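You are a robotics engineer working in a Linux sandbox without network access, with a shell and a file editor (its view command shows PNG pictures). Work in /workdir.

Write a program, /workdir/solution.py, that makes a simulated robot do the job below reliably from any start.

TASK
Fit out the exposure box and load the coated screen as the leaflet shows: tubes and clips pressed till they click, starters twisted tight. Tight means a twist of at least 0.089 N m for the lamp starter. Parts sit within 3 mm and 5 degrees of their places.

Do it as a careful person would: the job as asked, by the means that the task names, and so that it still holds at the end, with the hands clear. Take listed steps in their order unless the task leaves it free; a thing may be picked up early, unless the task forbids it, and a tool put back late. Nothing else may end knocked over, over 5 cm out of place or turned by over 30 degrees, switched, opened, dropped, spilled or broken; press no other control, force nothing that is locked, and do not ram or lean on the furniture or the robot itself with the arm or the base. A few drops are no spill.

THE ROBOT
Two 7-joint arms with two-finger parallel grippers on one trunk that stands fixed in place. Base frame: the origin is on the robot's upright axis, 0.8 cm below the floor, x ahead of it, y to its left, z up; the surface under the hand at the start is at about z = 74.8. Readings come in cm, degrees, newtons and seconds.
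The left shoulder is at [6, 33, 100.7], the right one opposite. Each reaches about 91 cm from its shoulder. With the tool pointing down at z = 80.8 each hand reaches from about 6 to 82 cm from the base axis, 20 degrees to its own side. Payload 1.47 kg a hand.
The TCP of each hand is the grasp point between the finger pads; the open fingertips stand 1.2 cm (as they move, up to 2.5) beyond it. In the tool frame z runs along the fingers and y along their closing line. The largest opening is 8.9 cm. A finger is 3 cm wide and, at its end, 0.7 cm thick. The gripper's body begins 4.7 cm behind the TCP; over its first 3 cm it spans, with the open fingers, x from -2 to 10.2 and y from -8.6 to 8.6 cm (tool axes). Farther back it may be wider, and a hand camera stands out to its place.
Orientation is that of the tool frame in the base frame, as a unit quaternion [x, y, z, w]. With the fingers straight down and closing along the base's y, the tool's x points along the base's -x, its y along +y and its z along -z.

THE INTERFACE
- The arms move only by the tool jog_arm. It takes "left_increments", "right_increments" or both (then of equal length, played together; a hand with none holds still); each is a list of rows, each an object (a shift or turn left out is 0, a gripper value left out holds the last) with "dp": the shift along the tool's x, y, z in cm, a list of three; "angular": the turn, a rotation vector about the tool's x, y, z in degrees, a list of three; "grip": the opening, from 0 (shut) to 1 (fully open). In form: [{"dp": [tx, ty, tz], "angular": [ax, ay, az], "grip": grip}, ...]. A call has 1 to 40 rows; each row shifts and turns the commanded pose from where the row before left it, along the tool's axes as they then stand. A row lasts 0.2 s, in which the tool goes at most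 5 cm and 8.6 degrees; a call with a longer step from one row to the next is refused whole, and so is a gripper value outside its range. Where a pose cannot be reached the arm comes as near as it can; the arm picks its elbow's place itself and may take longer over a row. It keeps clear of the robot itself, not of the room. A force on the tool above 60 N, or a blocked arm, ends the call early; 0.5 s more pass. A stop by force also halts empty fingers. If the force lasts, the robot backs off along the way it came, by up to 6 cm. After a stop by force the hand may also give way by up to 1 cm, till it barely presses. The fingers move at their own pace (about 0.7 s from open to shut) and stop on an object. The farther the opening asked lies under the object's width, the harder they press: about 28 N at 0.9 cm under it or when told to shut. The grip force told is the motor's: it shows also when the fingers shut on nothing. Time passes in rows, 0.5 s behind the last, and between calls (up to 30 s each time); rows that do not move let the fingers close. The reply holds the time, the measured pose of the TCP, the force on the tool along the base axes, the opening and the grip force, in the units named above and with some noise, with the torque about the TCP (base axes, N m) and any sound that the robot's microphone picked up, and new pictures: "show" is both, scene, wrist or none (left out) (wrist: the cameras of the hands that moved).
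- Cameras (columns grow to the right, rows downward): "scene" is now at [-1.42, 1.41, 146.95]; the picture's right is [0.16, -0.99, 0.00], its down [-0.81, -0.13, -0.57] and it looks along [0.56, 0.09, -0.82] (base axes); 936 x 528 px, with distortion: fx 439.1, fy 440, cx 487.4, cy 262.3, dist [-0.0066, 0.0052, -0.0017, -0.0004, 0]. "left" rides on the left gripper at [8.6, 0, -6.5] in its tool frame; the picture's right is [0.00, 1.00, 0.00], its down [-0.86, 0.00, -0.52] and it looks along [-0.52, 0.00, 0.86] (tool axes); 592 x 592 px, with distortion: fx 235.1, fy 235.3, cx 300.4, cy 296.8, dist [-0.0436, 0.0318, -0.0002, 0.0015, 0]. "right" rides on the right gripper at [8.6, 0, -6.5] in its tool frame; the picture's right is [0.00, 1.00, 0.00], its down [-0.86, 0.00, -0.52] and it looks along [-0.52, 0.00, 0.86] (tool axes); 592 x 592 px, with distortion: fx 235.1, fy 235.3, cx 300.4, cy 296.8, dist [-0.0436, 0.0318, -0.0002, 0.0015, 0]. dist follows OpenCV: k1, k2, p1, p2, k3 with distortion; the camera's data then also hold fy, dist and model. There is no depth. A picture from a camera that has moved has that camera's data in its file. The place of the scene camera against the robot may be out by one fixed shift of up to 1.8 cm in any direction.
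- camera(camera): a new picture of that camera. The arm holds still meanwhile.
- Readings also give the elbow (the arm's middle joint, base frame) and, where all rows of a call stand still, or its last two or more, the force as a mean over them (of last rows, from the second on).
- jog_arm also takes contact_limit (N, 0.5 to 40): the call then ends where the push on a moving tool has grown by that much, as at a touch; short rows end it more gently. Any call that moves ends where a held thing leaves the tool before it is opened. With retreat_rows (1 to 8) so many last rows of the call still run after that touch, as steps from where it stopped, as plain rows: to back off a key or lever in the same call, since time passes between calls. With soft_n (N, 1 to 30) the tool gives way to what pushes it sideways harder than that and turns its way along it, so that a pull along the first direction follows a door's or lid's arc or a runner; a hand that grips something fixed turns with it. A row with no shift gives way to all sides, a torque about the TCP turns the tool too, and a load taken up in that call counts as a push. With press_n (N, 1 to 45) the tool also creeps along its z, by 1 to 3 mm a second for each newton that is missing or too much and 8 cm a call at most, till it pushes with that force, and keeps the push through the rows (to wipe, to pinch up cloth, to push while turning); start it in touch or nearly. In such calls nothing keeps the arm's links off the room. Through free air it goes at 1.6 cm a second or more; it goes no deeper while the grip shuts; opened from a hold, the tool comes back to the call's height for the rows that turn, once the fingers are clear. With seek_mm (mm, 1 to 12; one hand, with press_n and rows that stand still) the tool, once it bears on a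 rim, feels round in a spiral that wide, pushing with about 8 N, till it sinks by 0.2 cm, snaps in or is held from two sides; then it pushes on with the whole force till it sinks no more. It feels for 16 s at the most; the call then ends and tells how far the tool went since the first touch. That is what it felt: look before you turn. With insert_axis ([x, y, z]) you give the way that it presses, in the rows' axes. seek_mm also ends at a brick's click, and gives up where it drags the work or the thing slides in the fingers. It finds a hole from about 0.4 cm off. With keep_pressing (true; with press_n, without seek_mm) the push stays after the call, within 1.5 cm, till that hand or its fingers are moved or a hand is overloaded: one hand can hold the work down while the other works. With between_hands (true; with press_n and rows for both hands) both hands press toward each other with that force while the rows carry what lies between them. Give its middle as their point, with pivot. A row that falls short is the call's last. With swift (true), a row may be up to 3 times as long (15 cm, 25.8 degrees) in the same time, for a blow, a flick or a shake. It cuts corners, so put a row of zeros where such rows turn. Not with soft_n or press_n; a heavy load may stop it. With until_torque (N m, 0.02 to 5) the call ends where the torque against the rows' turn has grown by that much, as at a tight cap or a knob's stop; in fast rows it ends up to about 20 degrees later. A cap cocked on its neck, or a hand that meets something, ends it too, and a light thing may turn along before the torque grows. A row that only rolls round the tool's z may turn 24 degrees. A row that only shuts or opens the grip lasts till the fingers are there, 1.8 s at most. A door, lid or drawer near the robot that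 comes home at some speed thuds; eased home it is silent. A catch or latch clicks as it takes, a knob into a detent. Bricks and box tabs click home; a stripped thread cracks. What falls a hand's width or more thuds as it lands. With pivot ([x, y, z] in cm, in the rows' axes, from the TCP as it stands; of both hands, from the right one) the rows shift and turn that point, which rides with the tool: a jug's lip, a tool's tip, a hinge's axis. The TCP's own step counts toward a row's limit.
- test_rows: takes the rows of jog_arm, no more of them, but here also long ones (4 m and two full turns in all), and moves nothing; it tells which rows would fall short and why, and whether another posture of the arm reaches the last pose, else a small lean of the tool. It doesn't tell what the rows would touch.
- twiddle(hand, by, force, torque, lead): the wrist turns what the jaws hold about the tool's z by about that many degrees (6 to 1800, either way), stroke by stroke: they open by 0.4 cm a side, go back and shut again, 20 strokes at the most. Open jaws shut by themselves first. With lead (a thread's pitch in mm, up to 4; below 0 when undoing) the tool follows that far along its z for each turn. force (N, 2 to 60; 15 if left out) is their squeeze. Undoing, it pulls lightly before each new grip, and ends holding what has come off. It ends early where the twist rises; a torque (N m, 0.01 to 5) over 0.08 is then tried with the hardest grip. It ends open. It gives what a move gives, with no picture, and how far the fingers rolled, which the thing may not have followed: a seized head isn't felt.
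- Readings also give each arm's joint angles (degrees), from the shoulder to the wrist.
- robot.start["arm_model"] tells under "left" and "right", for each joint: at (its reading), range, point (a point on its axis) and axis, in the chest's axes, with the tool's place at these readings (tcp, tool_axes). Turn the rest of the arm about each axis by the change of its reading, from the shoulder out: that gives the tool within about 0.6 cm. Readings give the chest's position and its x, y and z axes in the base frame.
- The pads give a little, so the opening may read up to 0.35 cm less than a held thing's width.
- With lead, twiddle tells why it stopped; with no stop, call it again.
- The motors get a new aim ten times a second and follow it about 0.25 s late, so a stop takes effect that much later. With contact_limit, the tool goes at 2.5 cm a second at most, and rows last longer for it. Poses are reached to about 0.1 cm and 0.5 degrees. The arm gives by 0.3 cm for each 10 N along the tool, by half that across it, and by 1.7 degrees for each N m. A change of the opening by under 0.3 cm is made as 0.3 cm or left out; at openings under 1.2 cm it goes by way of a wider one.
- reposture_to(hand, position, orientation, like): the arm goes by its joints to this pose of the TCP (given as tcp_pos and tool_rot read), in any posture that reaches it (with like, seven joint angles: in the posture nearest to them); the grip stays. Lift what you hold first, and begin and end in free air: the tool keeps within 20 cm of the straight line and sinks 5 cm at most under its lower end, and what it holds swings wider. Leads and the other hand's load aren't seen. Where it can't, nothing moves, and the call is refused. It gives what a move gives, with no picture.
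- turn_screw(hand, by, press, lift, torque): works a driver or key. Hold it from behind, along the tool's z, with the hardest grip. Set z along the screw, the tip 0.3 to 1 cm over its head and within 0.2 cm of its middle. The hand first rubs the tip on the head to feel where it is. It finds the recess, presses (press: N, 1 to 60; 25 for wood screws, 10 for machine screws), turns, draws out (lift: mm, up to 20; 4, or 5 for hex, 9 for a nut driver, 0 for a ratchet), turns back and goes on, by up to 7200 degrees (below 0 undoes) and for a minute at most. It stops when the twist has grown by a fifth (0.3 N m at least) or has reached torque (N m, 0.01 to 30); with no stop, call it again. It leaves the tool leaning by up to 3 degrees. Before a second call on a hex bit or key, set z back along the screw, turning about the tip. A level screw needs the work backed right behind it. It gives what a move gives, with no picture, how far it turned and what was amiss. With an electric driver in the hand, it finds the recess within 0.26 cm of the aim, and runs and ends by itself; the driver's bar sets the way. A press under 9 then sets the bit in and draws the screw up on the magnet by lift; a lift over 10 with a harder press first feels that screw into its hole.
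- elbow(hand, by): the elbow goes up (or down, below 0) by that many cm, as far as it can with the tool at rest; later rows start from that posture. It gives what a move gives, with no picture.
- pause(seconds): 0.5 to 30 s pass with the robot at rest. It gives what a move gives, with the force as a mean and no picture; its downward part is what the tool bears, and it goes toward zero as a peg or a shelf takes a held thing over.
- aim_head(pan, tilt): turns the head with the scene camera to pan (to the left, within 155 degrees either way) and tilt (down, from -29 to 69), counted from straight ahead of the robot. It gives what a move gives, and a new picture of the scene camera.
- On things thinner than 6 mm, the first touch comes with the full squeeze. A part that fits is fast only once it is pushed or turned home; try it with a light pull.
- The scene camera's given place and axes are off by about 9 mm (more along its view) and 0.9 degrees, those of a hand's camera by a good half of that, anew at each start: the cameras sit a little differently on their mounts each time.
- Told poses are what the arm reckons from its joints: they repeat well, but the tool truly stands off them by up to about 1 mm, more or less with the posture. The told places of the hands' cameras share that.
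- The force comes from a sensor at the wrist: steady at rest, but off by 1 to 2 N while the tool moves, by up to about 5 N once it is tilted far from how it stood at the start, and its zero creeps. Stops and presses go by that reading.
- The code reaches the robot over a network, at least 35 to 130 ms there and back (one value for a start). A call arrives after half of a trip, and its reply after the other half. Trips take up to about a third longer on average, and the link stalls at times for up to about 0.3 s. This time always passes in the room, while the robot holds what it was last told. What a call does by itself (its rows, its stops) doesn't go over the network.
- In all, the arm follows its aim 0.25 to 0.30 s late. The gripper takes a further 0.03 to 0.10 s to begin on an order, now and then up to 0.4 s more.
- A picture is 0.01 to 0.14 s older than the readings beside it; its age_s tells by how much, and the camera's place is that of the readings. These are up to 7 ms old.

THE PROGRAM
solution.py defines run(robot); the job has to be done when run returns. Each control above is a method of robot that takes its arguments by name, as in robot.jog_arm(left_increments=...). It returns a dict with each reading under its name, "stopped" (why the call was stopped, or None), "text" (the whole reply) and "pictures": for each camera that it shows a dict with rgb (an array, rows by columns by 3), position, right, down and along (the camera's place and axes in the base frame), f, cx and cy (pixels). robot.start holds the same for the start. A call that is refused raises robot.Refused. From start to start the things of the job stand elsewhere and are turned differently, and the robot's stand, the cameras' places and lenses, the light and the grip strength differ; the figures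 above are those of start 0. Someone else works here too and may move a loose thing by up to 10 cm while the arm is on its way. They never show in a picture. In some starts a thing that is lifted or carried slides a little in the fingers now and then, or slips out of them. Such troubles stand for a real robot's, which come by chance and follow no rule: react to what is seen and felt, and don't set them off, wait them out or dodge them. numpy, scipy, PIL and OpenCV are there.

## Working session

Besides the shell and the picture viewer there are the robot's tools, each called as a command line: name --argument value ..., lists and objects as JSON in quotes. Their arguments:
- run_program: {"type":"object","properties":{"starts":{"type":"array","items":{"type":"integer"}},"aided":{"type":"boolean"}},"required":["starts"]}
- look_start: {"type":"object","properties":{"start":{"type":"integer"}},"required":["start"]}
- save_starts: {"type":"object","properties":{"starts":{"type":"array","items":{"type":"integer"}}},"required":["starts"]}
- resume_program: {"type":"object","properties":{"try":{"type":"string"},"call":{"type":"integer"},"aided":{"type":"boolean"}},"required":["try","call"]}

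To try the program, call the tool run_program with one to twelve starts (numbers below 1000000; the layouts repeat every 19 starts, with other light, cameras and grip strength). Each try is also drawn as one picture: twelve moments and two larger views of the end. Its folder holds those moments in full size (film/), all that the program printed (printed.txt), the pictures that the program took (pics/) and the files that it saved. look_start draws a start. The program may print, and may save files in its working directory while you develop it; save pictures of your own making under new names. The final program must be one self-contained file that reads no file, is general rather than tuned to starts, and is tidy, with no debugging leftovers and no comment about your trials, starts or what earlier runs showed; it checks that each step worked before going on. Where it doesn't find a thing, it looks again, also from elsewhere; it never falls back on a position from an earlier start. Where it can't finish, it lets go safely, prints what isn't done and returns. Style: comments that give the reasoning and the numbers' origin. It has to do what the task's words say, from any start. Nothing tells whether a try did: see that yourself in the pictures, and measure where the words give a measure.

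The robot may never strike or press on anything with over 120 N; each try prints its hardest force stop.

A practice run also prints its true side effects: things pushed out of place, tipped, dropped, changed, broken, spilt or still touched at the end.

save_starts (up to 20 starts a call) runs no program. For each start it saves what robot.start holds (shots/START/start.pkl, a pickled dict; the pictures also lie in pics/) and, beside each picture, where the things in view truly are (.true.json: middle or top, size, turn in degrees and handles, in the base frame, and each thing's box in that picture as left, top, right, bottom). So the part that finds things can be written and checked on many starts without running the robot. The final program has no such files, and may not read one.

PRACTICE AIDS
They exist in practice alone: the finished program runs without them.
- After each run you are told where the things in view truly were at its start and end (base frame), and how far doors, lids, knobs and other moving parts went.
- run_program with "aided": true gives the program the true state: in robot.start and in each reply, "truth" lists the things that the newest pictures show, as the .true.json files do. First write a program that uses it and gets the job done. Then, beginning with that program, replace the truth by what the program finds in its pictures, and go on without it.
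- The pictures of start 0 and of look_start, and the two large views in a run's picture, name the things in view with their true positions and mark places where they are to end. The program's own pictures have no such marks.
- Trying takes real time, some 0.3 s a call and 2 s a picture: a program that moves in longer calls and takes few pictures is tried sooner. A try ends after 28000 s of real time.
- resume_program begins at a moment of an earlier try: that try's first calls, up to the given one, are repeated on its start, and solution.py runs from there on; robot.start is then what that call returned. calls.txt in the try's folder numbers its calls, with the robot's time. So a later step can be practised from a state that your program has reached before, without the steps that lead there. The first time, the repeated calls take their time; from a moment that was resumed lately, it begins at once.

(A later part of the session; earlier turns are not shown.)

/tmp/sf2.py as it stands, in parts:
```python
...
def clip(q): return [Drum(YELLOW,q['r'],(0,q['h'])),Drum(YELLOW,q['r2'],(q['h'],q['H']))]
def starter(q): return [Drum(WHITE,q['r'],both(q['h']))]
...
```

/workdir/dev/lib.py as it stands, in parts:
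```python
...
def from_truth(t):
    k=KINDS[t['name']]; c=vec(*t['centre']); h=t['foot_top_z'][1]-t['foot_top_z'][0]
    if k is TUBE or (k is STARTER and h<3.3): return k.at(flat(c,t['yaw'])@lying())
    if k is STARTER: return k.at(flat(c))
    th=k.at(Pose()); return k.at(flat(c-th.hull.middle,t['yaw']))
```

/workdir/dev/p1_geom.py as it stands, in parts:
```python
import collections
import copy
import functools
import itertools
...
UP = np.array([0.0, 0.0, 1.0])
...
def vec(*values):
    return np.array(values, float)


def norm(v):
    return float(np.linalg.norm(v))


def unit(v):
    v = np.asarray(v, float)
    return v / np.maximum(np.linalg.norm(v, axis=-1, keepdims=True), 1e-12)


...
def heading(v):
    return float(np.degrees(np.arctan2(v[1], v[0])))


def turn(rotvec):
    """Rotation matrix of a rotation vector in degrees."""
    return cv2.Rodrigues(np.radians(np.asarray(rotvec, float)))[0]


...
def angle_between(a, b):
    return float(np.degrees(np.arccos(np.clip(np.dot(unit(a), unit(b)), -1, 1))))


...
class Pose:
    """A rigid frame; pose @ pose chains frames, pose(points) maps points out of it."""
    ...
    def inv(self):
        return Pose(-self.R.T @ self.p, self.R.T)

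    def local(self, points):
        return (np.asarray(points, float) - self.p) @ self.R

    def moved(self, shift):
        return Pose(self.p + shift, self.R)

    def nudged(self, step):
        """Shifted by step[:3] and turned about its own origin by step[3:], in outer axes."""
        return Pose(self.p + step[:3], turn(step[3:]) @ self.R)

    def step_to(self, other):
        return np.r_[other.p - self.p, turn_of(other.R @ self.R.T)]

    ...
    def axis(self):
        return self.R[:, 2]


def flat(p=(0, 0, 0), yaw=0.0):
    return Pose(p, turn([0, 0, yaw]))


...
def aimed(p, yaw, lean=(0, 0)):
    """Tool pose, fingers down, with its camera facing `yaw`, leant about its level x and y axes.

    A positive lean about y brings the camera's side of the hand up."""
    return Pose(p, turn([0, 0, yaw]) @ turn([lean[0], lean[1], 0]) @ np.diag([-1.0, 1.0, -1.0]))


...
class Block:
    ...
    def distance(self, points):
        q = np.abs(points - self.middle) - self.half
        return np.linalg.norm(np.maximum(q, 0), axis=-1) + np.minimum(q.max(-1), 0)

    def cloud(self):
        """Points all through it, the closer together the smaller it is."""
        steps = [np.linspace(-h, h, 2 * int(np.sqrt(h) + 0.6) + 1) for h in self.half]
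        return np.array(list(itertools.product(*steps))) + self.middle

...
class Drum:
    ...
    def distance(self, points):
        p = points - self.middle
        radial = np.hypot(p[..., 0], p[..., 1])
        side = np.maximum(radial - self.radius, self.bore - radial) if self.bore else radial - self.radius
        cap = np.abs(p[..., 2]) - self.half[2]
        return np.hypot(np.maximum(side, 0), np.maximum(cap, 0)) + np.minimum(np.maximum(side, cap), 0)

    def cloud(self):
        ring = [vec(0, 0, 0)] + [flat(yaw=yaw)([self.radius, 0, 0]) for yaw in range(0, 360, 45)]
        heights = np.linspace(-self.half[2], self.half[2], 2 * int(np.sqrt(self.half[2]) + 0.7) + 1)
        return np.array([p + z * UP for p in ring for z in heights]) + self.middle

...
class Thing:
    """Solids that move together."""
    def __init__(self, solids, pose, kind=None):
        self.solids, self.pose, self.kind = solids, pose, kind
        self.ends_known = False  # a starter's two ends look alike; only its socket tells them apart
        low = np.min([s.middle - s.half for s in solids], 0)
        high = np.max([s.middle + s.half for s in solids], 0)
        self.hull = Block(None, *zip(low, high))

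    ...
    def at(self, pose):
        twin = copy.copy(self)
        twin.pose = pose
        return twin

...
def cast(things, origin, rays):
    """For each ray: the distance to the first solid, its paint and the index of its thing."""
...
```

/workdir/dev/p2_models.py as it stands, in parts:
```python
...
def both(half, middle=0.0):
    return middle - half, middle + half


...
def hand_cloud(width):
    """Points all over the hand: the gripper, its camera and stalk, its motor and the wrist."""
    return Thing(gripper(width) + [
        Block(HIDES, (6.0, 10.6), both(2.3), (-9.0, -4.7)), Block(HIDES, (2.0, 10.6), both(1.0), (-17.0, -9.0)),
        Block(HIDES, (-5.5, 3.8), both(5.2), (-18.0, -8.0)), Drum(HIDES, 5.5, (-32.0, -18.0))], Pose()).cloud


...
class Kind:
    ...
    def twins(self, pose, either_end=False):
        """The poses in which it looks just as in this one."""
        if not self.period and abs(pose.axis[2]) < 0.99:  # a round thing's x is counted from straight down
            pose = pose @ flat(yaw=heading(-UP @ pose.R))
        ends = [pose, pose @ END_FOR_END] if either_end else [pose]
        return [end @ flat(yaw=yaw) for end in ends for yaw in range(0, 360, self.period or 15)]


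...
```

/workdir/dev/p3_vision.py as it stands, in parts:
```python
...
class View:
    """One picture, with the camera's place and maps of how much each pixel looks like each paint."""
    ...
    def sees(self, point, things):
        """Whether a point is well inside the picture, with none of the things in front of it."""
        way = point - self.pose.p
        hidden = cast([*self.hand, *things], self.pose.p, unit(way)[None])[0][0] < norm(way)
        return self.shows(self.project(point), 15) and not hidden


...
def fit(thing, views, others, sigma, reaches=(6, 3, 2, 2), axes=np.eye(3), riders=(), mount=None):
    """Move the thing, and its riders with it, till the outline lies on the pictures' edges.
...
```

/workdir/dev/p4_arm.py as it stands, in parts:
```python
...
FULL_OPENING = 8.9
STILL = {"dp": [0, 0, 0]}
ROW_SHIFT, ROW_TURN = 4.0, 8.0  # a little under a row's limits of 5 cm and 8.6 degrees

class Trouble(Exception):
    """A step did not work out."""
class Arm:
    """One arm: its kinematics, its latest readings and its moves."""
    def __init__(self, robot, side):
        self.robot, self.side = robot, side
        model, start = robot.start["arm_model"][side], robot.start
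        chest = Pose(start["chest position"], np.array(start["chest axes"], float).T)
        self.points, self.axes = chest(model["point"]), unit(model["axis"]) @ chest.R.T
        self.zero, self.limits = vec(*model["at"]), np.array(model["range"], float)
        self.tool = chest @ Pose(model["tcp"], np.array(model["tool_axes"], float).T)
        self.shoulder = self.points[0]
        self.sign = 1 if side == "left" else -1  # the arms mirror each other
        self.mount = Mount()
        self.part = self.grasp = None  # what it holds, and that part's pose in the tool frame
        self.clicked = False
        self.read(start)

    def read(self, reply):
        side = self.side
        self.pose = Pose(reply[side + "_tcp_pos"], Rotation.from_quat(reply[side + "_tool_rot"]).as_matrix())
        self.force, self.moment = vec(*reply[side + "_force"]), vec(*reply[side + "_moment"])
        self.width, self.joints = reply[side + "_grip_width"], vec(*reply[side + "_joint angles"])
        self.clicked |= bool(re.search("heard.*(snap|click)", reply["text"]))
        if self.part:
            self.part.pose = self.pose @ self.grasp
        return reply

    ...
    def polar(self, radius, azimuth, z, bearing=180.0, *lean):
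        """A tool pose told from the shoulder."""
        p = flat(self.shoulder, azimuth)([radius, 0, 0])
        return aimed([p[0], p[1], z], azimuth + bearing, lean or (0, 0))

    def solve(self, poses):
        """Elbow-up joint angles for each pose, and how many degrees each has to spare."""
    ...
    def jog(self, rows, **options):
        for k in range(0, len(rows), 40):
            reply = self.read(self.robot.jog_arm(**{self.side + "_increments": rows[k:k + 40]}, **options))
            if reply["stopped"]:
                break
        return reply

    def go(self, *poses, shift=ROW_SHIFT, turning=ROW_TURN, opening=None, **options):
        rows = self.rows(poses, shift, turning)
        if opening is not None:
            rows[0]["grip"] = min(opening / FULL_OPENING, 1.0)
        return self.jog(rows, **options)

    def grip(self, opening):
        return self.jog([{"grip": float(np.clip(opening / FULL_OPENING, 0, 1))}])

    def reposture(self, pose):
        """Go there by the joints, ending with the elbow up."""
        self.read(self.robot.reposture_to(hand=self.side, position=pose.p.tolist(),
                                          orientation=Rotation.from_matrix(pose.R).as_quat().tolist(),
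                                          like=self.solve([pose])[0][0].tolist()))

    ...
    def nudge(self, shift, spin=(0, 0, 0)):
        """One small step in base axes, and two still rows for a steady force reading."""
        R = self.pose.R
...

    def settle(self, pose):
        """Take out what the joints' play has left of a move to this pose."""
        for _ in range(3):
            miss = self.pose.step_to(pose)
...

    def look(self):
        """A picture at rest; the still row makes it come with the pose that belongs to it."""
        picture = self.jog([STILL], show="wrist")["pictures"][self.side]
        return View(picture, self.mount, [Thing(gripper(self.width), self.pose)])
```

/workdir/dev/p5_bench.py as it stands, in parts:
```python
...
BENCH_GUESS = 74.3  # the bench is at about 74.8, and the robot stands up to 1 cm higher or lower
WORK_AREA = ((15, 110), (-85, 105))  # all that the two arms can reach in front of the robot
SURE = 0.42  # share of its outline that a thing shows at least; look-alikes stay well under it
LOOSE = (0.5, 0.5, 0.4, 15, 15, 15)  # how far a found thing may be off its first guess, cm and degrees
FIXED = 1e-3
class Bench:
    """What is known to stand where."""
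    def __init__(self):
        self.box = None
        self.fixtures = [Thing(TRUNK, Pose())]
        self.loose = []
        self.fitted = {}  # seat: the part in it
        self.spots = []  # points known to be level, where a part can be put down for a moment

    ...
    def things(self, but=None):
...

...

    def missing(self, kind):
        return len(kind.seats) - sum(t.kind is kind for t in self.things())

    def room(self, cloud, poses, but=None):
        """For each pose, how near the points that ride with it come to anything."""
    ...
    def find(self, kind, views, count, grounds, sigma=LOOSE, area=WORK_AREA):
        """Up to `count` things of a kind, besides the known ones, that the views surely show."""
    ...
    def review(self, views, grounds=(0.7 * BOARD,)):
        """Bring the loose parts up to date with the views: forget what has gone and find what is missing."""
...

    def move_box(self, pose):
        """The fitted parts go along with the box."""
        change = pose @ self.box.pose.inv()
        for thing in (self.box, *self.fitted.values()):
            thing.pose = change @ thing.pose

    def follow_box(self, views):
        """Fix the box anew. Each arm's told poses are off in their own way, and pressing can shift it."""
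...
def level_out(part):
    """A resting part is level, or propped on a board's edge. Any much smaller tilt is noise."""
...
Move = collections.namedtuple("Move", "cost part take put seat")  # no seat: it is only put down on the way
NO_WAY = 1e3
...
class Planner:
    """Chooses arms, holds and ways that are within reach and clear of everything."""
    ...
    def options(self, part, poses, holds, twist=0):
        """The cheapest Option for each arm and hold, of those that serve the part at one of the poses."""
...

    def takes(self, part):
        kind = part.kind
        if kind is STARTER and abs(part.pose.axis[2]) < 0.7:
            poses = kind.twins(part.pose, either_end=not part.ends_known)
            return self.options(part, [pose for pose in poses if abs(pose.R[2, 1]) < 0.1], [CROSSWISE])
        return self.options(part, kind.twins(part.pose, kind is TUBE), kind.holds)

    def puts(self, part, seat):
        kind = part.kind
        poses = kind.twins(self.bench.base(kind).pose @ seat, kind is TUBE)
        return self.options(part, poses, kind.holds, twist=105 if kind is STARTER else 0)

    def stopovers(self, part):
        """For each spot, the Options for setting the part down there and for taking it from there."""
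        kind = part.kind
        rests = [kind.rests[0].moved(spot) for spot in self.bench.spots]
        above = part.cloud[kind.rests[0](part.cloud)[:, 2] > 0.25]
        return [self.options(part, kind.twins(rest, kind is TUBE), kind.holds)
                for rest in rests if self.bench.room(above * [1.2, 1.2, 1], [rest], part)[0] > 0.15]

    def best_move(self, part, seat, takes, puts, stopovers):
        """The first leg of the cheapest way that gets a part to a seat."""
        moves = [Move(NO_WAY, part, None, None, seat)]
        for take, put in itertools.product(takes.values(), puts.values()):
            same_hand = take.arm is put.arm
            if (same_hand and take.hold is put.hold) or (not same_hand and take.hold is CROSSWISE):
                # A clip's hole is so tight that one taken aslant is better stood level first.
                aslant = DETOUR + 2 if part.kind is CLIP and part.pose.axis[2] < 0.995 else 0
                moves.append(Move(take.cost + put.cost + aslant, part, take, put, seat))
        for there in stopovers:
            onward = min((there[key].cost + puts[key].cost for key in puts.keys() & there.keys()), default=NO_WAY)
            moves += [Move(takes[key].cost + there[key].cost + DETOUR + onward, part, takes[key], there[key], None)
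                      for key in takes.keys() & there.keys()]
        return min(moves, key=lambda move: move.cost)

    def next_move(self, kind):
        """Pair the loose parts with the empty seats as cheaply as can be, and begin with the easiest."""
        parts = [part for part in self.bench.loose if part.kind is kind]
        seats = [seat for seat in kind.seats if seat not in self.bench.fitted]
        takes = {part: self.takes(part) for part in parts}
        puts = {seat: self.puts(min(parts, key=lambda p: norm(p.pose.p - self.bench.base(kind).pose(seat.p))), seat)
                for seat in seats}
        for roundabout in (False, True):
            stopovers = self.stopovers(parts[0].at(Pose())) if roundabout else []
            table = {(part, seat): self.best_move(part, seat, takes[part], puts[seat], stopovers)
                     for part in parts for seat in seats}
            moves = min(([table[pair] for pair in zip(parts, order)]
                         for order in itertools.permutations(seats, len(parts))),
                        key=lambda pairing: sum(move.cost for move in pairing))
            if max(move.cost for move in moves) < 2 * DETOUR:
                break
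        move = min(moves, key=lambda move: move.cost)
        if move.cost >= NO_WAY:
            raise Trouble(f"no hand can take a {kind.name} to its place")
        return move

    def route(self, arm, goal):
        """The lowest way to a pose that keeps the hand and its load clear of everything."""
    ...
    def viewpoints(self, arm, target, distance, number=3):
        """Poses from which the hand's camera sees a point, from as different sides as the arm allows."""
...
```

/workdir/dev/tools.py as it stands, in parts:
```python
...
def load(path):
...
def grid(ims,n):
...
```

```bash
cd /workdir/dev; python3 - <<'E'
s=open('p5_bench.py').read()
s=s.replace("SURE = 0.42","SURE = 0.45")
s=s.replace("        self.spots = []  # points known to be level, where a part can be put down for a moment","        self.spots = collections.defaultdict(list)  # kind: poses in which it can be put down for a moment")
s=s.replace('''    def move_box(''','''    def note_spots(self):
        """Places that are known to be level, because something lies level on them."""
        for part in self.loose:
            if part.kind is TUBE:
                rack = Thing(RACK, flat(part.pose.p, heading(part.pose.axis)))
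                self.fixtures.append(rack)
                board = rack.pose.moved(-1.3 * UP)
                for kind in (STARTER, CLIP, WEIGHT):
                    self.spots[kind].append(board @ kind.rests[0])
                self.spots[STARTER] += [board @ flat(yaw=yaw) @ STARTER.rests[1] for yaw in (0, 180)]
            if part.kind is PANE:
                for kind, yaw in itertools.product((SCREEN, PAD), (0, 45, -45)):
                    self.spots[kind].append(flat(part.pose.p, part.pose.yaw + yaw))
            if part.kind is TUBE or part.pose.axis[2] > 0.99 + 0.009 * (not part.kind.period):
                self.spots[part.kind].append(part.pose)

    def move_box(''')
a=s.index('    def stopovers('); b=s.index('    def best_move(')
s=s[:a]+'''    def stopovers(self, part):
        """For each free spot, the Options for setting the part down there, or for taking it from there."""
        result = []
        for rest in self.bench.spots[part.kind]:
            heights = rest(part.cloud)[:, 2]
            if self.bench.room(part.cloud[heights > heights.min() + 0.45], [rest], part)[0] > 0.05:
                twin = part.at(rest)
                twin.ends_known = True
                result.append(self.takes(twin, part))
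        return result

    def put_down(self, arm):
        """The best Option for being rid of what an arm holds."""
        key = arm, arm.hold
        return min((there[key] for there in self.stopovers(arm.part) if key in there), key=lambda o: o.cost, default=None)

'''+s[b:]
s=s.replace('''    def takes(self, part):
        kind = part.kind
        if kind is STARTER and abs(part.pose.axis[2]) < 0.7:
            poses = kind.twins(part.pose, either_end=not part.ends_known)
            return self.options(part, [pose for pose in poses if abs(pose.R[2, 1]) < 0.1], [CROSSWISE])
        return self.options(part, kind.twins(part.pose, kind is TUBE), kind.holds)
''','''    def takes(self, part, pose, either_end):
        kind = part.kind
        if kind is STARTER and abs(pose.axis[2]) < 0.7:  # with level fingers, or one would meet the board
            return self.options(part, [p for p in kind.twins(pose, either_end) if abs(p.R[2, 1]) < 0.1], [CROSSWISE])
        return self.options(part, kind.twins(pose, kind is TUBE), kind.holds)
''').replace('''                twin = part.at(rest)
                twin.ends_known = True
                result.append(self.takes(twin, part))
''','''                result.append(self.takes(part, rest, False))
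''').replace("{part: self.takes(part) for","{part: self.takes(part, part.pose, not part.ends_known) for")
s=s.replace("self.puts(min(parts, key=lambda p: norm(p.pose.p - self.bench.base(kind).pose(seat.p))), seat)\n                for seat in seats}","self.puts(kind, seat) for seat in seats}")
s=s.replace('''    def puts(self, part, seat):
        kind = part.kind
        poses = kind.twins(self.bench.base(kind).pose @ seat, kind is TUBE)
        return self.options(part, poses, kind.holds, twist=105 if kind is STARTER else 0)
''','''    def puts(self, kind, seat):
        goal = self.bench.base(kind).pose @ seat
        return self.options(self.bench.squatter(kind, seat), kind.twins(goal, kind is TUBE), kind.holds,
                            twist=105 if kind is STARTER else 0)
''')
s=s.replace('''    def missing(self''','''    def squatter(self, kind, seat):
        """A loose part that lies at this seat without being properly in it."""
        place = self.base(kind).pose(seat.p)
        return next((part for part in self.loose if part.kind is kind and norm(part.pose.p - place) < 3), None)

    def missing(self''')
s=s.replace('''        moves = [Move(NO_WAY, part, None, None, seat)]
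''','''        moves = [Move(NO_WAY, part, None, None, seat)]
        if self.bench.squatter(part.kind, seat) not in (None, part):
            return moves[0]
''')
open('p5_bench.py','w').write(s)

s=open('p4_arm.py').read()
s=s.replace("self.part = self.grasp = None  # what it holds, and that part's pose in the tool frame","self.part = self.hold = self.grasp = None  # what it holds, how, and that part's pose in the tool frame\n        self.unloaded = np.zeros((2, 3))")
s=s.replace('''        self.force, self.moment = vec(*reply[side + "_force"]), vec(*reply[side + "_moment"])
''','''        self.wrench = np.array([reply[side + "_force"], reply[side + "_moment"]], float)
        self.push, self.moment = self.wrench - self.unloaded @ self.pose.R.T
''')
s=s.replace('rows[0]["grip"] = min','rows[len(rows) // 2]["grip"] = min')
s=s.replace('''            if reply["stopped"]:
                break
''','''            if self.part and self.width < self.hold.width - 0.7:
                raise Trouble(f"the {self.let_go().kind.name} slipped out of the fingers")
            if reply["stopped"]:
                break
''')
s=s.replace('''    def reposture(''','''    def let_go(self):
        """Forget the held part, and return it."""
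        part, self.part = self.part, None
        return part

    def reposture(''')
s=s.replace('''    def look(self):''','''    def tare(self):
        """Count forces from now. The sensor's errors turn with the tool, so they are kept in its axes."""
        self.jog([STILL] * 3)
        self.unloaded = self.wrench @ self.pose.R
        self.push, self.moment = np.zeros((2, 3))

    def press(self, goal, force):
        """Sink toward a pose, and up to 1 cm past it, till the push is `force` or something clicks.

        In free air each step is steered back onto the line. In touch the hand gives way sideways
        instead, since the arm springs outward under load and would drag the part along.
        Returns how far above the goal it ended."""
        for _ in range(40):
            miss = self.pose.step_to(goal)
            if self.push[2] > force or self.clicked or miss[2] > 1.0:
                break
            if norm(self.push) < 1.2:
                self.nudge([*miss[:2], -0.2], miss[3:])
            else:
                self.nudge([*(self.push / STIFFNESS)[:2], -0.13])
        return self.pose.p[2] - goal.p[2]

    def relax(self):
        """Take the push off, or the hand would jump when the fingers open."""
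        for _ in range(5):
            if self.push[2] < 4 and norm(self.push[:2]) < 2:
                break
            self.nudge((self.push - 2.5 * UP) / STIFFNESS)

    def look(self):''')
s=s.replace("ROW_SHIFT, ROW_TURN =","STIFFNESS = vec(90, 90, 40)  # N per cm: the arm's 67 across and 33 along, and some more to keep it calm\nROW_SHIFT, ROW_TURN =",1)
open('p4_arm.py','w').write(s)
E
cat > p6_job.py <<'E'


# ---------------------------------------------------------------- the job

TIGHT = 0.089  # N m, from the task
TOUCH = 3.0  # N: a clear touch that shifts nothing
SEATED = 0.2  # cm: the task allows 0.3, and the cameras are good to about 0.1


class Job:
    def __init__(self, robot):
        self.robot = robot
        self.arms = [Arm(robot, side) for side in ("left", "right")]
        self.bench = Bench()
        self.planner = Planner(self.bench, self.arms)
        self.focus = None  # where work was last done: the first place to look when something is amiss

    # -- getting about

    def other(self, arm):
        return self.arms[arm is self.arms[0]]

    def rest_pose(self, arm):
        """Out to its own side, where it is clear of the other arm and of the head's view."""
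        return arm.polar(32, 45 * arm.sign, BENCH_GUESS + 32)

    def park(self, arm):
        if norm(arm.pose.p - self.rest_pose(arm).p) > 3:
            self.swing_to(arm, self.rest_pose(arm))

    def travel(self, arm, goal, opening=None):
        self.park(self.other(arm))
        self.swing_to(arm, goal, opening)

    def swing_to(self, arm, goal, opening=None):
        for _ in range(3):
            arm.go(*self.planner.route(arm, goal), opening=opening)
            miss = arm.pose.step_to(goal)
            if norm(miss[:3]) < 1.5 and norm(miss[3:]) < 4:
                return
            # The elbow wanders over many moves, till a joint meets its stop. Sort it out high up.
            high = arm.polar(45, heading(arm.pose.p - arm.shoulder), self.bench.level + 30)
            arm.go(arm.pose.moved(UP * max(high.p[2] - 4 - arm.pose.p[2], 0)))
            arm.reposture(high)
        raise Trouble("the arm does not get where it should")

    # -- looking

    def looks(self, arm, poses):
        views = []
        for pose in poses:
            self.travel(arm, pose, FULL_OPENING)
            views.append(arm.look())
        return views

    def sweep(self, arm):
        """Four pictures from above that cover all that the arm can reach."""
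        poses = [arm.polar(radius, outward * arm.sign, self.bench.level + 29, 180, 0, 25)
                 for radius, outward in ((52, -42), (60, -10), (58, 25), (37, 10))]
        return self.looks(arm, [pose for pose in poses if self.bench.room(hand_cloud(8.0), [pose])[0] > 2])

    def look_at_box(self, arm):
        return self.looks(arm, self.planner.viewpoints(arm, self.bench.box.pose([0, 0, 4]), 34))

    def find_box(self):
        """A first place for the box and for the leaflet behind it, good to some 3 cm, from the head."""
        bench, pan = self.bench, self.robot.start["head pan, tilt"][0]
        for aside, tilt in ((0, 48), (-20, 42), (20, 54)):
            views = [View(self.robot.aim_head(pan=pan + aside, tilt=tilt)["pictures"]["scene"])]
            for bench.box in bench.find(BOX, views, int(not bench.box), [0], (2, 2, 0.5, FIXED, FIXED, 4)):
                pass
            if bench.box:
                behind = ((bench.box.pose.p[0] + 10, 115), both(45, bench.box.pose.p[1]))
                leaflet = bench.find(LEAFLET, views, 1, [0], (2, 2, 0.5, FIXED, FIXED, 6), behind)
                if leaflet:
                    bench.fixtures += leaflet
                    return
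        if not bench.box:
            raise Trouble("the exposure box is not to be seen")

    def calibrate(self, arm, views, sigma):
        """Find how the hand's camera sits, and with that where the box truly is and which way round."""
        box = self.bench.box
        box.pose, _ = fit(box, views, [], sigma, (32, 20, 14, 10, 6, 4), mount=arm.mount)
        box.pose = max((box.pose, box.pose @ flat(yaw=180)), key=lambda p: fit(box.at(p), views, [], sigma, (3, 2))[1])
        box.pose, share = fit(box, views, [], sigma, (3, 2, 2), mount=arm.mount)
        if share < SURE:
            raise Trouble(f"the {arm.side} camera does not make out the box")

    def survey(self):
        for arm in reversed(self.arms):
            arm.reposture(self.rest_pose(arm))
        self.find_box()
        views, sigma = [], (2, 2, 2, FIXED, FIXED, 3)
        for arm in sorted(self.arms, key=lambda a: norm(a.shoulder - self.bench.box.pose.p)):
            own = self.look_at_box(arm) + self.sweep(arm)
            self.calibrate(arm, [v for v in own if v.sees(self.bench.box.pose.p, [])], sigma)
            views, sigma = views + own, (0.05, 0.05, 0.03, FIXED, FIXED, 0.1)  # the arms agree to a millimetre
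        self.bench.review(views)
        self.bench.note_spots()

    def look_again(self, kind):
        """Bring the picture of the bench up to date: first where work was last done, then everywhere."""
        bench = self.bench
        grounds = [0.7 * BOARD, 1.8] + [p.pose.p[2] - bench.level + lift for p in bench.fitted.values()
                                        for under, lift in ((PANE, 0.5), (PAD, 3.0)) if p.kind is under]
        if self.focus is not None:
            arm = min(self.arms, key=lambda a: norm(a.shoulder - self.focus))
            target = vec(*self.focus[:2], bench.level + 3)
            bench.review(self.looks(arm, self.planner.viewpoints(arm, target, 30)), grounds)
        if bench.missing(kind):
            bench.review([v for arm in self.arms for v in self.look_at_box(arm) + self.sweep(arm)], grounds)

    def aside(self, arm, pose):
        """A pose 7 cm to one side: a picture from there and one from the pose itself give depth."""
        poses = [pose.moved(7 * k * unit(pose.R[:, 1] * [1, 1, 0])) for k in SIDES]
        score = np.minimum(arm.solve(poses)[1], 20 * (self.bench.room(hand_cloud(6.0), poses) - 1.5))
        return poses[np.argmax(score)] if score.max() > -3 else pose

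    # -- taking

    def over(self, pose, height):
        """The pose raised till the hand's lowest point is that high over the bench."""
        return pose.moved(UP * max(self.bench.level + height - pose(hand_cloud(4.0))[:, 2].min(), 0))

    def locate(self, part, views):
        """Fix a loose part from the newest views; someone may have moved it even between them."""
        before, others = part.pose, self.bench.things(part)
        pose, share = fit(part, views[-1:], others, (0.5, 0.5, 0.1, 4, 4, 4), (9, 5, 3, 2))
        if len(views) > 1 and share > SURE:
            pose, share = fit(part.at(pose), views, others, LOOSE, (4, 3, 2, 2))
        if share < SURE:
            self.bench.loose.remove(part)
            raise Trouble(f"the {part.kind.name} is not where it was")
        part.pose = pose
        level_out(part)
        if norm(pose.p - before.p) > 1.0:
            raise Trouble(f"the {part.kind.name} has moved")

    def pick(self, part, take):
        arm, hold = take.arm, take.hold
        part.pose, self.focus = take.pose, take.pose.p
        tool = part.pose @ hold.tool
        clear = part.pose(part.cloud)[:, 2].max() - self.bench.level + 1.2
        self.travel(arm, self.aside(arm, self.over(tool, max(clear + 2, 9))), take.opening)
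        views = [arm.look()]
        self.locate(part, views)
        self.descend(arm, self.over(part.pose @ hold.tool, clear))
        views.append(arm.look())
        self.locate(part, views)
        tool = part.pose @ hold.tool
        arm.settle(self.over(tool, clear - 0.7))
        self.descend(arm, tool.moved(0.25 * UP))
        arm.tare()
        arm.settle(tool)
        if arm.push[2] > 1.5:  # a fingertip is on a board's edge
            arm.nudge(UP * (arm.push[2] / STIFFNESS[2] + 0.15))
        self.close_on(arm, part, hold)
        self.bench.loose.remove(part)
        arm.go(arm.pose.moved(3 * UP), shift=1.0)

    def descend(self, arm, pose):
        """Go gently, and back out if anything is in the way."""
        start = arm.pose
        arm.go(pose, shift=0.5, turning=4.0, contact_limit=5)
        if norm(arm.pose.p - pose.p) > 0.5:
            arm.go(start, shift=1.0)
            raise Trouble("something is in the hand's way")

    def close_on(self, arm, part, hold):
        opening = arm.width
        arm.grip(0)
        if abs(arm.width - hold.width) > 0.4:
            arm.grip(opening)
            raise Trouble(f"the fingers did not close on the {part.kind.name}")
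        grasp = arm.pose.inv() @ part.pose
        pinched = grasp(hold.tool([0, 0, 1.5]))
        arm.part, arm.hold, arm.grasp = part, hold, grasp.moved([0, -pinched[1], 0])  # the pads centre it

    def measure_grasp(self, arm):
        """See how the part sits in the fingers now. Returns the picture, with the part as cover."""
        view, part = arm.look(), arm.part
        for sigma, reaches in (((0.2, 0.04, 0.05, 0.7, 1.5, 0.7), (8, 4, 3, 2)),
                               ((1.0, 0.05, 1.0, 1.0, 12.0, 1.0), (30, 20, 12, 8, 4, 3, 2))):
            pose, share = fit(part, [view], self.bench.things(), sigma, reaches, arm.pose.R)
            if share > SURE:
                part.pose, arm.grasp = pose, arm.pose.inv() @ pose
                view.hand.append(part.at(pose))
                return view
        raise Trouble(f"the {part.kind.name} does not sit right in the fingers")

    def hand_over(self, giver, hold):
        """Pass a starter between the hands, from a crosswise hold to one from its end or back.

        The two tools meet in a V in front of the chest, each on its own half of the starter."""
        taker, part = self.other(giver), giver.part
        across = giver if giver.hold is CROSSWISE else taker
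        meeting = aimed([45, 0, self.bench.level + 21], -90 * across.sign, (0, -48)) @ CROSSWISE.tool.inv()
        self.travel(giver, meeting @ giver.hold.tool)
        self.focus = meeting.p
        self.measure_grasp(giver)
        slid = (giver.hold.tool @ giver.grasp).p
        if norm(slid) > 0.6:
            raise Trouble("the starter has slid in the fingers")
        # Along the starter the taker keeps its distance from the giver's fingers, wherever the starter is.
        tool = giver.pose @ giver.hold.tool.inv() @ Pose([*slid[:2], 0.08]) @ hold.tool
        if hold is CROSSWISE:
            tool = tool.moved(-0.16 * meeting.axis)
        way_in = tool.axis if hold is CROSSWISE else -meeting.axis
        self.swing_to(taker, tool.moved(-9 * way_in), hold.width + 1.4)
        taker.settle(tool.moved(-3 * way_in))
        self.descend(taker, tool)
        self.close_on(taker, part, hold)
        giver.let_go()
        giver.grip(hold.width + 1.2)
        giver.go(giver.pose.moved(-6 * giver.pose.axis if giver is across else 6 * meeting.axis), shift=1.5)

    # -- placing

    def hover(self, arm, goal, lead):
        """Bring the held part to just over the place where its guides begin; return the tool's last pose.

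        goal() gives the part's pose in its place, by what is known at the time."""
        bench, part = self.bench, arm.part
        self.focus, views = goal().p, []
        for height in (lead + 3.0, lead + 0.5):
            pose = goal().moved(height * UP) @ arm.grasp.inv()
            if views:
                self.descend(arm, pose)
            else:
                low = pose(arm.grasp(part.cloud))[:, 2].min()
                self.travel(arm, pose.moved(UP * max(bench.level + 9.2 - low, 0)))
            views.append(self.measure_grasp(arm))
            if bench.box.hull.distance(bench.box.pose.local(goal().p)) < 3:
                bench.follow_box(views)
        arm.settle(goal().moved(height * UP) @ arm.grasp.inv())
        arm.tare()
        arm.clicked = False
        return goal() @ arm.grasp.inv()

    def feel_for_hole(self, arm, force):
        arm.jog([STILL] * 3, press_n=force, seek_mm=4, insert_axis=(-UP @ arm.pose.R).tolist())
        arm.jog([STILL] * 2)

    def seat_tube(self, arm, tool):
        """Between its two holders there is only 0.15 cm of play; on top of one it stops 1.9 cm high."""
        if arm.press(tool, TOUCH) < 1.0:
            arm.press(tool, 26)
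        return arm.clicked

    def seat_clip(self, arm, tool):
        if arm.press(tool, TOUCH) > 0.6 and not arm.clicked:
            self.feel_for_hole(arm, 12)
        if arm.pose.p[2] - tool.p[2] < 0.85:
            arm.press(tool, 45)
        return arm.clicked

    def seat_starter(self, arm, tool):
        """A bayonet: a quarter turn clockwise to a stop, turned on till the twist is well over TIGHT.

        Upside down, a starter turns freely. The fingers slip at about 0.25 N m, before anything cracks."""
        if arm.press(tool, TOUCH) > 0.3:
            self.feel_for_hole(arm, 8)
            if arm.pose.p[2] - tool.p[2] > 0.3:
                return False
        start, turned, twist = arm.pose, 0.0, 0.0
        for _ in range(40):
            if turned > 120 or (turned > 80 and twist > 1.7 * TIGHT):
                break
            spin, lever = -UP * (8 if turned < 72 else 3), arm.pose.p - arm.part.pose.p
            arm.nudge(turn(spin) @ lever - lever + 0.7 * (arm.push - 4 * UP) / STIFFNESS, spin)
            turned = -start.step_to(arm.pose)[5]
            twist = (arm.moment + np.cross(arm.pose.p - arm.part.pose.p, arm.push) / 100)[2]
        arm.part.upside_down = twist < 0.4 * TIGHT
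        return twist > 1.15 * TIGHT

    def lay_in(self, arm, tool):
        """The pane, screen, pad and weights lie loose between low guides; on one they stop too high."""
        return arm.press(tool, TOUCH) < (0.2 if arm.part.kind is WEIGHT else 0.45)

    def release(self, arm, opening):
        """Open and rise straight up; the part is a loose thing again till it has been checked."""
        arm.relax()
        part = arm.let_go()
        self.bench.loose.append(part)
        arm.grip(opening)
        top = part.pose(part.cloud)[:, 2].max() - self.bench.level
        arm.go(self.over(arm.pose, top + 1.5), shift=1.0)
        return part

    def set_down(self, put):
        arm = put.arm
        arm.press(self.hover(arm, lambda: put.pose, 0.6), TOUCH / 2)
        return self.release(arm, put.opening)

    def turn_over(self, arm):
        """Lay an upside-down starter on the board, to be taken by its other end."""
        self.hand_over(arm, CROSSWISE)
        put = self.planner.put_down(self.other(arm))
        if not put:
            raise Trouble("there is no place to lay the starter down")
        part = self.set_down(put)
        part.pose, part.ends_known, part.upside_down = part.pose @ END_FOR_END, True, False

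    def place(self, put, seat):
        arm, bench = put.arm, self.bench
        part, kind, base = arm.part, arm.part.kind, bench.base(arm.part.kind)
        within = base.pose.inv() @ put.pose
        seat_it = {TUBE: self.seat_tube, STARTER: self.seat_starter, CLIP: self.seat_clip}.get(kind, self.lay_in)
        # The camera judges worst along the tool's x, so further tries aim a little off that way.
        for off in (0, 0, 0.13, -0.13, 0.26, -0.26):
            tool = self.hover(arm, lambda: base.pose @ within, kind.lead)
            tool = tool.moved(off * unit(tool.R[:, 0] * [1, 1, 0]))
            if seat_it(arm, tool):
                self.release(arm, put.opening)
                return self.check_seated(arm, part, seat, within)
            arm.relax()
            arm.go(arm.pose.moved((kind.lead + 2) * UP), shift=0.5)
            if part.upside_down:
                return self.turn_over(arm)
        raise Trouble(f"the {kind.name} does not go home")

    def check_seated(self, arm, part, seat, within):
        """Measure the part against its seat from two sides. If it is off it stays loose, to be taken again."""
        bench, base = self.bench, self.bench.base(part.kind)
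        views = [arm.look()]
        self.swing_to(arm, self.aside(arm, self.over(arm.pose.moved(3 * UP), 10)))
        views.append(arm.look())
        bench.follow_box(views)
        goal = base.pose @ within
        part.pose, share = fit(part.at(goal), views, bench.things(part), (0.3, 0.3, 0.3, 3, 3, 3))
        off = goal.step_to(part.pose)
        # A click or a tight twist has already shown that a part is home; the look only shows that it stayed.
        limit = 2 * SEATED if part.kind in (TUBE, STARTER, CLIP) else SEATED
        if share < SURE or norm(off[:2]) > limit or abs(off[2]) > limit or norm(off[3:]) > 20 * limit:
            raise Trouble(f"the {part.kind.name} is not in its place")
        bench.loose.remove(part)
        bench.fitted[seat] = part
        part.pose = goal.nudged(off * [1, 1, 0, 0, 0, 1])
        if part.kind is PANE:  # both arms reach it, so clips can change hands on it
            bench.spots[CLIP] += [part.pose @ flat([x, 5 * k, 0.5]) for x in (-12, 0, 12) for k in SIDES]

    # -- the whole

    def empty_hands(self):
        """Put down whatever is held: on a known level spot, or else gently on what lies below."""
        for arm in self.arms:
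            with contextlib.suppress(Trouble):
                put = arm.part and self.planner.put_down(arm)
                if put:
                    self.travel(arm, self.over(put.pose @ arm.grasp.inv(), 10))
            if arm.part:
                self.focus = arm.part.pose.p
                with contextlib.suppress(Trouble):
                    arm.go(arm.pose.moved(UP * (self.bench.level - arm.pose.p[2])), shift=0.3, contact_limit=TOUCH)
                    self.release(arm, arm.width + 1.0)

    def fit_all(self, kind):
        """One step of the leaflet. After any mishap: hands empty, look again, plan again."""
        bench, mishaps, unsure = self.bench, 0, False
        for _ in range(12 * len(kind.seats)):
            if all(seat in bench.fitted for seat in kind.seats):
                return
            try:
                if unsure or bench.missing(kind) == sum(seat not in bench.fitted for seat in kind.seats):
                    self.look_again(kind)
                unsure = False
                move = self.planner.next_move(kind)
                self.pick(move.part, move.take)
                if move.put.arm is not move.take.arm:
                    self.hand_over(move.take.arm, move.put.hold)
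                if move.seat:
                    self.place(move.put, move.seat)
                else:
                    self.set_down(move.put)
            except (Trouble, self.robot.Refused) as trouble:
                print(f"{kind.name}: {trouble}")
                self.empty_hands()
                mishaps, unsure = mishaps + 1, True
                if mishaps > 4 + 2 * len(kind.seats):
                    break
        raise Trouble(f"cannot fit every {kind.name}")

    def undone(self):
        counts = ((sum(seat not in self.bench.fitted for seat in kind.seats), kind) for kind in ORDER)
        return [f"{count} x {kind.name}" for count, kind in counts if count]


def run(robot):
    job = Job(robot)
    try:
        job.survey()
        for kind in ORDER:
            job.fit_all(kind)
    except (Trouble, robot.Refused) as trouble:
        print(f"Stopped: {trouble}.")
    for arm in job.arms:
        with contextlib.suppress(Trouble, robot.Refused):
            job.park(arm)
    print("Not fitted: " + ", ".join(job.undone()) if job.undone() else "All parts are fitted.")
E
python3 - <<'E'
s=open('p1_geom.py').read().replace('import copy\n','import contextlib\nimport copy\n').replace("self.ends_known = False  # a starter's two ends look alike; only its socket tells them apart","self.ends_known = self.upside_down = False  # a starter's ends look alike; only its socket tells"); open('p1_geom.py','w').write(s)
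s=open('p5_bench.py').read().replace('''        seats = [seat for seat in kind.seats if seat not in self.bench.fitted]
''','''        seats = [seat for seat in kind.seats if seat not in self.bench.fitted]
        if not parts:
            raise Trouble(f"no {kind.name} is to be seen")
'''); open('p5_bench.py','w').write(s)
E
cat > dry.py <<'E'
"""planner dry run on the true layouts: no vision, no physics"""
import sys,time; sys.path.insert(0,'/workdir/dev')
from lib import *
class Rb: pass
def truth(s):
    T={}
    for c in ('scene','left','right'):
        for t in json.load(open(f'/workdir/shots/{s}/pics/000_{c}.true.json'))['things']: T[t['name'],tuple(t['centre'])]=t
    return list(T.values())
for s in map(int,sys.argv[1:]):
    r=Rb(); r.start=pickle.load(open(f'/workdir/shots/{s}/start.pkl','rb')); J=Job(r); B=J.bench; P=J.planner; t0=time.time()
    T=truth(s); B.box=from_truth(T[0]); B.loose=[from_truth(t) for t in T[1:]]
    for p in B.loose:
        if p.kind is not TUBE and p.kind is not STARTER: p.pose.p[2]=max(p.pose.p[2],B.level)
    yw=[heading(p.pose.axis) for p in B.loose if p.kind is TUBE][0]+90
    F=flat(B.box.pose.p,yw); ext=F.local(B.box.pose(B.box.cloud))[:,0].max()
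    B.fixtures.append(LEAFLET.at(F@flat([ext+8,0,0])@LEAFLET.rests[0])); B.note_spots()
    for a in J.arms: a.pose=J.rest_pose(a)
    out=[]; vp=[len(P.viewpoints(a,B.box.pose([0,0,4]),34)) for a in J.arms]
    def go(a,goal):
        try:
            ps=P.route(a,goal); a.pose=goal; return ps[0].p[2]-B.level
        except Trouble: a.pose=goal; out.append('NOROUTE'); return 0
    for kind in ORDER:
        out.append('|'+kind.name.split()[1][:2])
        for n in range(9):
            if all(x in B.fitted for x in kind.seats): break
            try: m=P.next_move(kind)
            except Trouble as e:
                out.append('FAIL')
                for x in kind.seats:
                    if x not in B.fitted: B.fitted[x]=kind.at(B.base(kind).pose@x)
                break
            a=m.take.arm; tool=m.take.pose@m.take.hold.tool; a.width=m.take.opening
            go(a,J.aside(a,J.over(tool,9))); a.pose=tool.moved(3*UP); B.loose.remove(m.part)
            a=m.put.arm; a.part=m.part; a.grasp=m.put.hold.tool.inv(); a.width=m.put.hold.width
            t2=m.put.pose@m.put.hold.tool; pose=t2.moved((kind.lead+3)*UP)
            h=go(a,pose.moved(UP*max(B.level+9.2-pose(a.grasp(m.part.cloud))[:,2].min(),0))); a.part=None; m.part.pose=m.put.pose
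            if m.seat: B.fitted[m.seat]=m.part
            else: B.loose.append(m.part)
            if kind is PANE and m.seat: B.spots[CLIP]+=[m.part.pose@flat([x,5*k,0.5]) for x in (-12,0,12) for k in SIDES]
            l1,l2=angle_between(tool.axis,-UP),angle_between(t2.axis,-UP)
            out.append('%s%s%s%s:%.0f'%(m.take.arm.side[0].upper(),'x' if a is not m.take.arm else '','' if m.seat else '>','%.0f/%.0f'%(l1,l2) if l1+l2>1 else '',m.cost))
    print(s,vp,*out,'%.0fs'%(time.time()-t0),flush=True)
E
cd ..; export OMP_NUM_THREADS=1 OPENBLAS_NUM_THREADS=1; python3 dev/dry.py 0 1 2 3 4 5 6 7 8 9 > /tmp/o1 2>&1 & python3 dev/dry.py 10 11 12 13 14 15 16 17 18 > /tmp/o2 2>&1; wait; cat /tmp/o1 /tmp/o2
```

```text
0 [3, 3] |tu L:1 L:3 L:3 |st L:1 Rx:2 Rx:4 |pa L:1 |cl R:0 L:0 L:0 L:1 |sc L:1 |pa R:3 |we L:0 L:0 15s
1 [3, 3] |tu L:1 L:3 R:5 |st L:1 R:1 Lx:2 |pa L:1 |cl R:0 L:0 L12/12:2 R12/12:2 |sc L:1 |pa R:2 |we L:0 L:0 15s
2 [3, 3] |tu L:1 L:3 L:5 |st L:1 Rx:2 Rx:4 |pa L:1 |cl R:0 L:0 L:2 L12/12:2 |sc L30/30:6 |pa L28/28:7 |we L:0 L:1 17s
3 [3, 3] |tu L:1 L:3 L:3 |st R:1 Rx:1 R:2 |pa L:1 |cl R:0 R:1 L12/12:4 L24/24:4 |sc L30/30:7 |pa R15/15:5 |we L12/12:2 R12/12:2 17s
4 [3, 3] |tu R:2 R:3 R:4 |st R12/12:4 R24/24:7 FAIL |pa L:1 |cl R:0 R:0 R:0 L12/12:3 |sc L15/15:5 |pa R:0 |we R:0 R12/12:2 19s
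5 [3, 3] |tu L:1 L:3 L:3 |st R:1 R:1 Rx:4 |pa L:1 |cl R:0 R:0 L12/12:2 L12/12:2 |sc L30/30:7 |pa R15/15:3 |we R:0 L:1 17s
6 [3, 3] |tu L:1 L:3 L:3 |st L:1 Lx:3 Rx:5 |pa L:1 |cl R:0 L:1 L12/12:2 L12/12:4 |sc L15/15:4 |pa R28/28:5 |we L:0 L12/12:2 16s
7 [3, 3] |tu L:1 L:3 R:3 |st R:1 R:1 Rx:4 |pa L:2 |cl R:0 R:0 L:1 R12/12:2 |sc L:1 |pa R:0 |we R:0 L12/12:2 17s
8 [3, 3] |tu L:1 L:3 L:3 |st L:1 R:1 FAIL |pa L:2 |cl R:0 L12/12:2 R12/12:2 R12/12:2 |sc L:2 |pa R15/15:3 |we R:0 L12/12:2 20s
9 [3, 3] |tu L:1 L:3 L:4 |st L:1 R:1 Rx:1 |pa L:1 |cl R:0 L:1 L12/12:2 R12/12:2 |sc L:1 |pa NOROUTE R40/40:9 |we L:0 L:0 17s
10 [3, 3] |tu L:1 L:3 L:3 |st R:1 Rx:3 FAIL |pa L:1 |cl R:0 L12/12:2 L12/12:2 R12/12:4 |sc L:1 |pa R28/28:5 |we L:0 L:1 17s
11 [3, 3] |tu L:2 L:3 R:4 |st L:1 R:1 Rx:2 |pa L:2 |cl R:0 L12/12:2 R12/12:2 L12/12:2 |sc L:1 |pa R40/40:7 |we L:0 L:0 17s
12 [3, 3] |tu L:1 L:3 L:3 |st L:1 R:1 R:1 |pa L:1 |cl R:0 R:0 R:1 L24/24:4 |sc L:2 |pa R:0 |we R:0 R:0 18s
13 [3, 3] |tu L:1 L:3 R:3 |st R:1 Rx:1 Rx:5 |pa L:2 |cl R:0 R12/12:2 R12/12:2 L24/24:5 |sc L:3 |pa R15/15:3 |we R:0 L24/24:4 16s
14 [3, 0] |tu L:1 L:3 L:3 |st L:1 L:1 L:1 |pa L:1 |cl NOROUTE R:0 L:0 L12/12:2 L12/12:2 |sc L15/15:5 |pa L40/40:9 |we L:0 L:0 19s
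15 [3, 3] |tu L:1 L:3 R:3 |st Rx:1 Rx:2 L12/12:4 |pa L:1 |cl R:0 R12/12:2 R12/12:2 L24/24:5 |sc L:1 |pa R15/15:5 |we R:0 L12/12:2 16s
16 [3, 3] |tu L:2 R:3 L:3 |st L:1 L:1 L:1 |pa L:1 |cl L:0 L:0 R:0 L12/12:2 |sc L:1 |pa R28/28:6 |we L:0 L:0 17s
17 [3, 3] |tu L:1 L:3 L15/0:7 |st L:1 Rx:1 Rx:2 |pa L:1 |cl R:0 L:0 L12/12:3 R12/12:3 |sc L:1 |pa R28/28:5 |we L12/12:2 L12/12:2 16s
18 [3, 3] |tu L:1 L:3 L:3 |st R:1 L:1 R:1 |pa L:1 |cl L:0 R:0 L:1 L12/12:2 |sc L:2 |pa R15/15:3 |we L:0 L:0 17s
```

```bash
cd /workdir
cat > /tmp/v.py <<'E'
import sys; sys.argv=sys.argv[:1]; sys.path.insert(0,'dev')
from dry import *
ims=[]
for s in (4,8,10,0,6,13):
    T=truth(s); th=[from_truth(t) for t in T]; st=[t for t in th if t.kind is STARTER]; c=np.mean([t.pose.p for t in st],0)
    g=np.stack(np.meshgrid(np.arange(12,-12,-.06),np.arange(14,-14,-.06),indexing='ij'),-1)+c[:2]; eye=c+1000*UP
    P=np.dstack([g,np.full(g.shape[:2],c[2])]); d,p,o=cast(th,eye,unit(P.reshape(-1,3)-eye))
    im=np.clip(np.where(np.isfinite(d),90+(1002-d)*20,0),0,255).reshape(g.shape[:2]).astype(np.uint8); im=cv2.cvtColor(im,cv2.COLOR_GRAY2BGR)
    cv2.putText(im,str(s),(5,20),0,.7,(0,255,0),2); ims.append(im)
    print(s,[(t['centre'],t['yaw'],t['tilt']) for t in T if 'starter' in t['name'] and t['tilt']>20])
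cv2.imwrite('tmp/a.png',grid(ims,3))
E
python3 /tmp/v.py
```

```text
4 [([55.5, -21.2, 76.2], 77.0, 103)]
8 [([41.9, -4.0, 76.6], -8.0, 90)]
10 [([57.5, 6.9, 75.8], -149.0, 90), ([56.9, -3.7, 76.4], 101.0, 90)]
0 [([55.2, -17.6, 76.5], 155.0, 90), ([45.1, -9.1, 76.5], -77.0, 90)]
6 [([57.0, -6.6, 76.6], 79.0, 90), ([56.5, -10.9, 76.6], 93.0, 90)]
13 [([57.4, -36.9, 74.7], 120.0, 90), ([55.9, -24.7, 74.7], 105.0, 90)]
```

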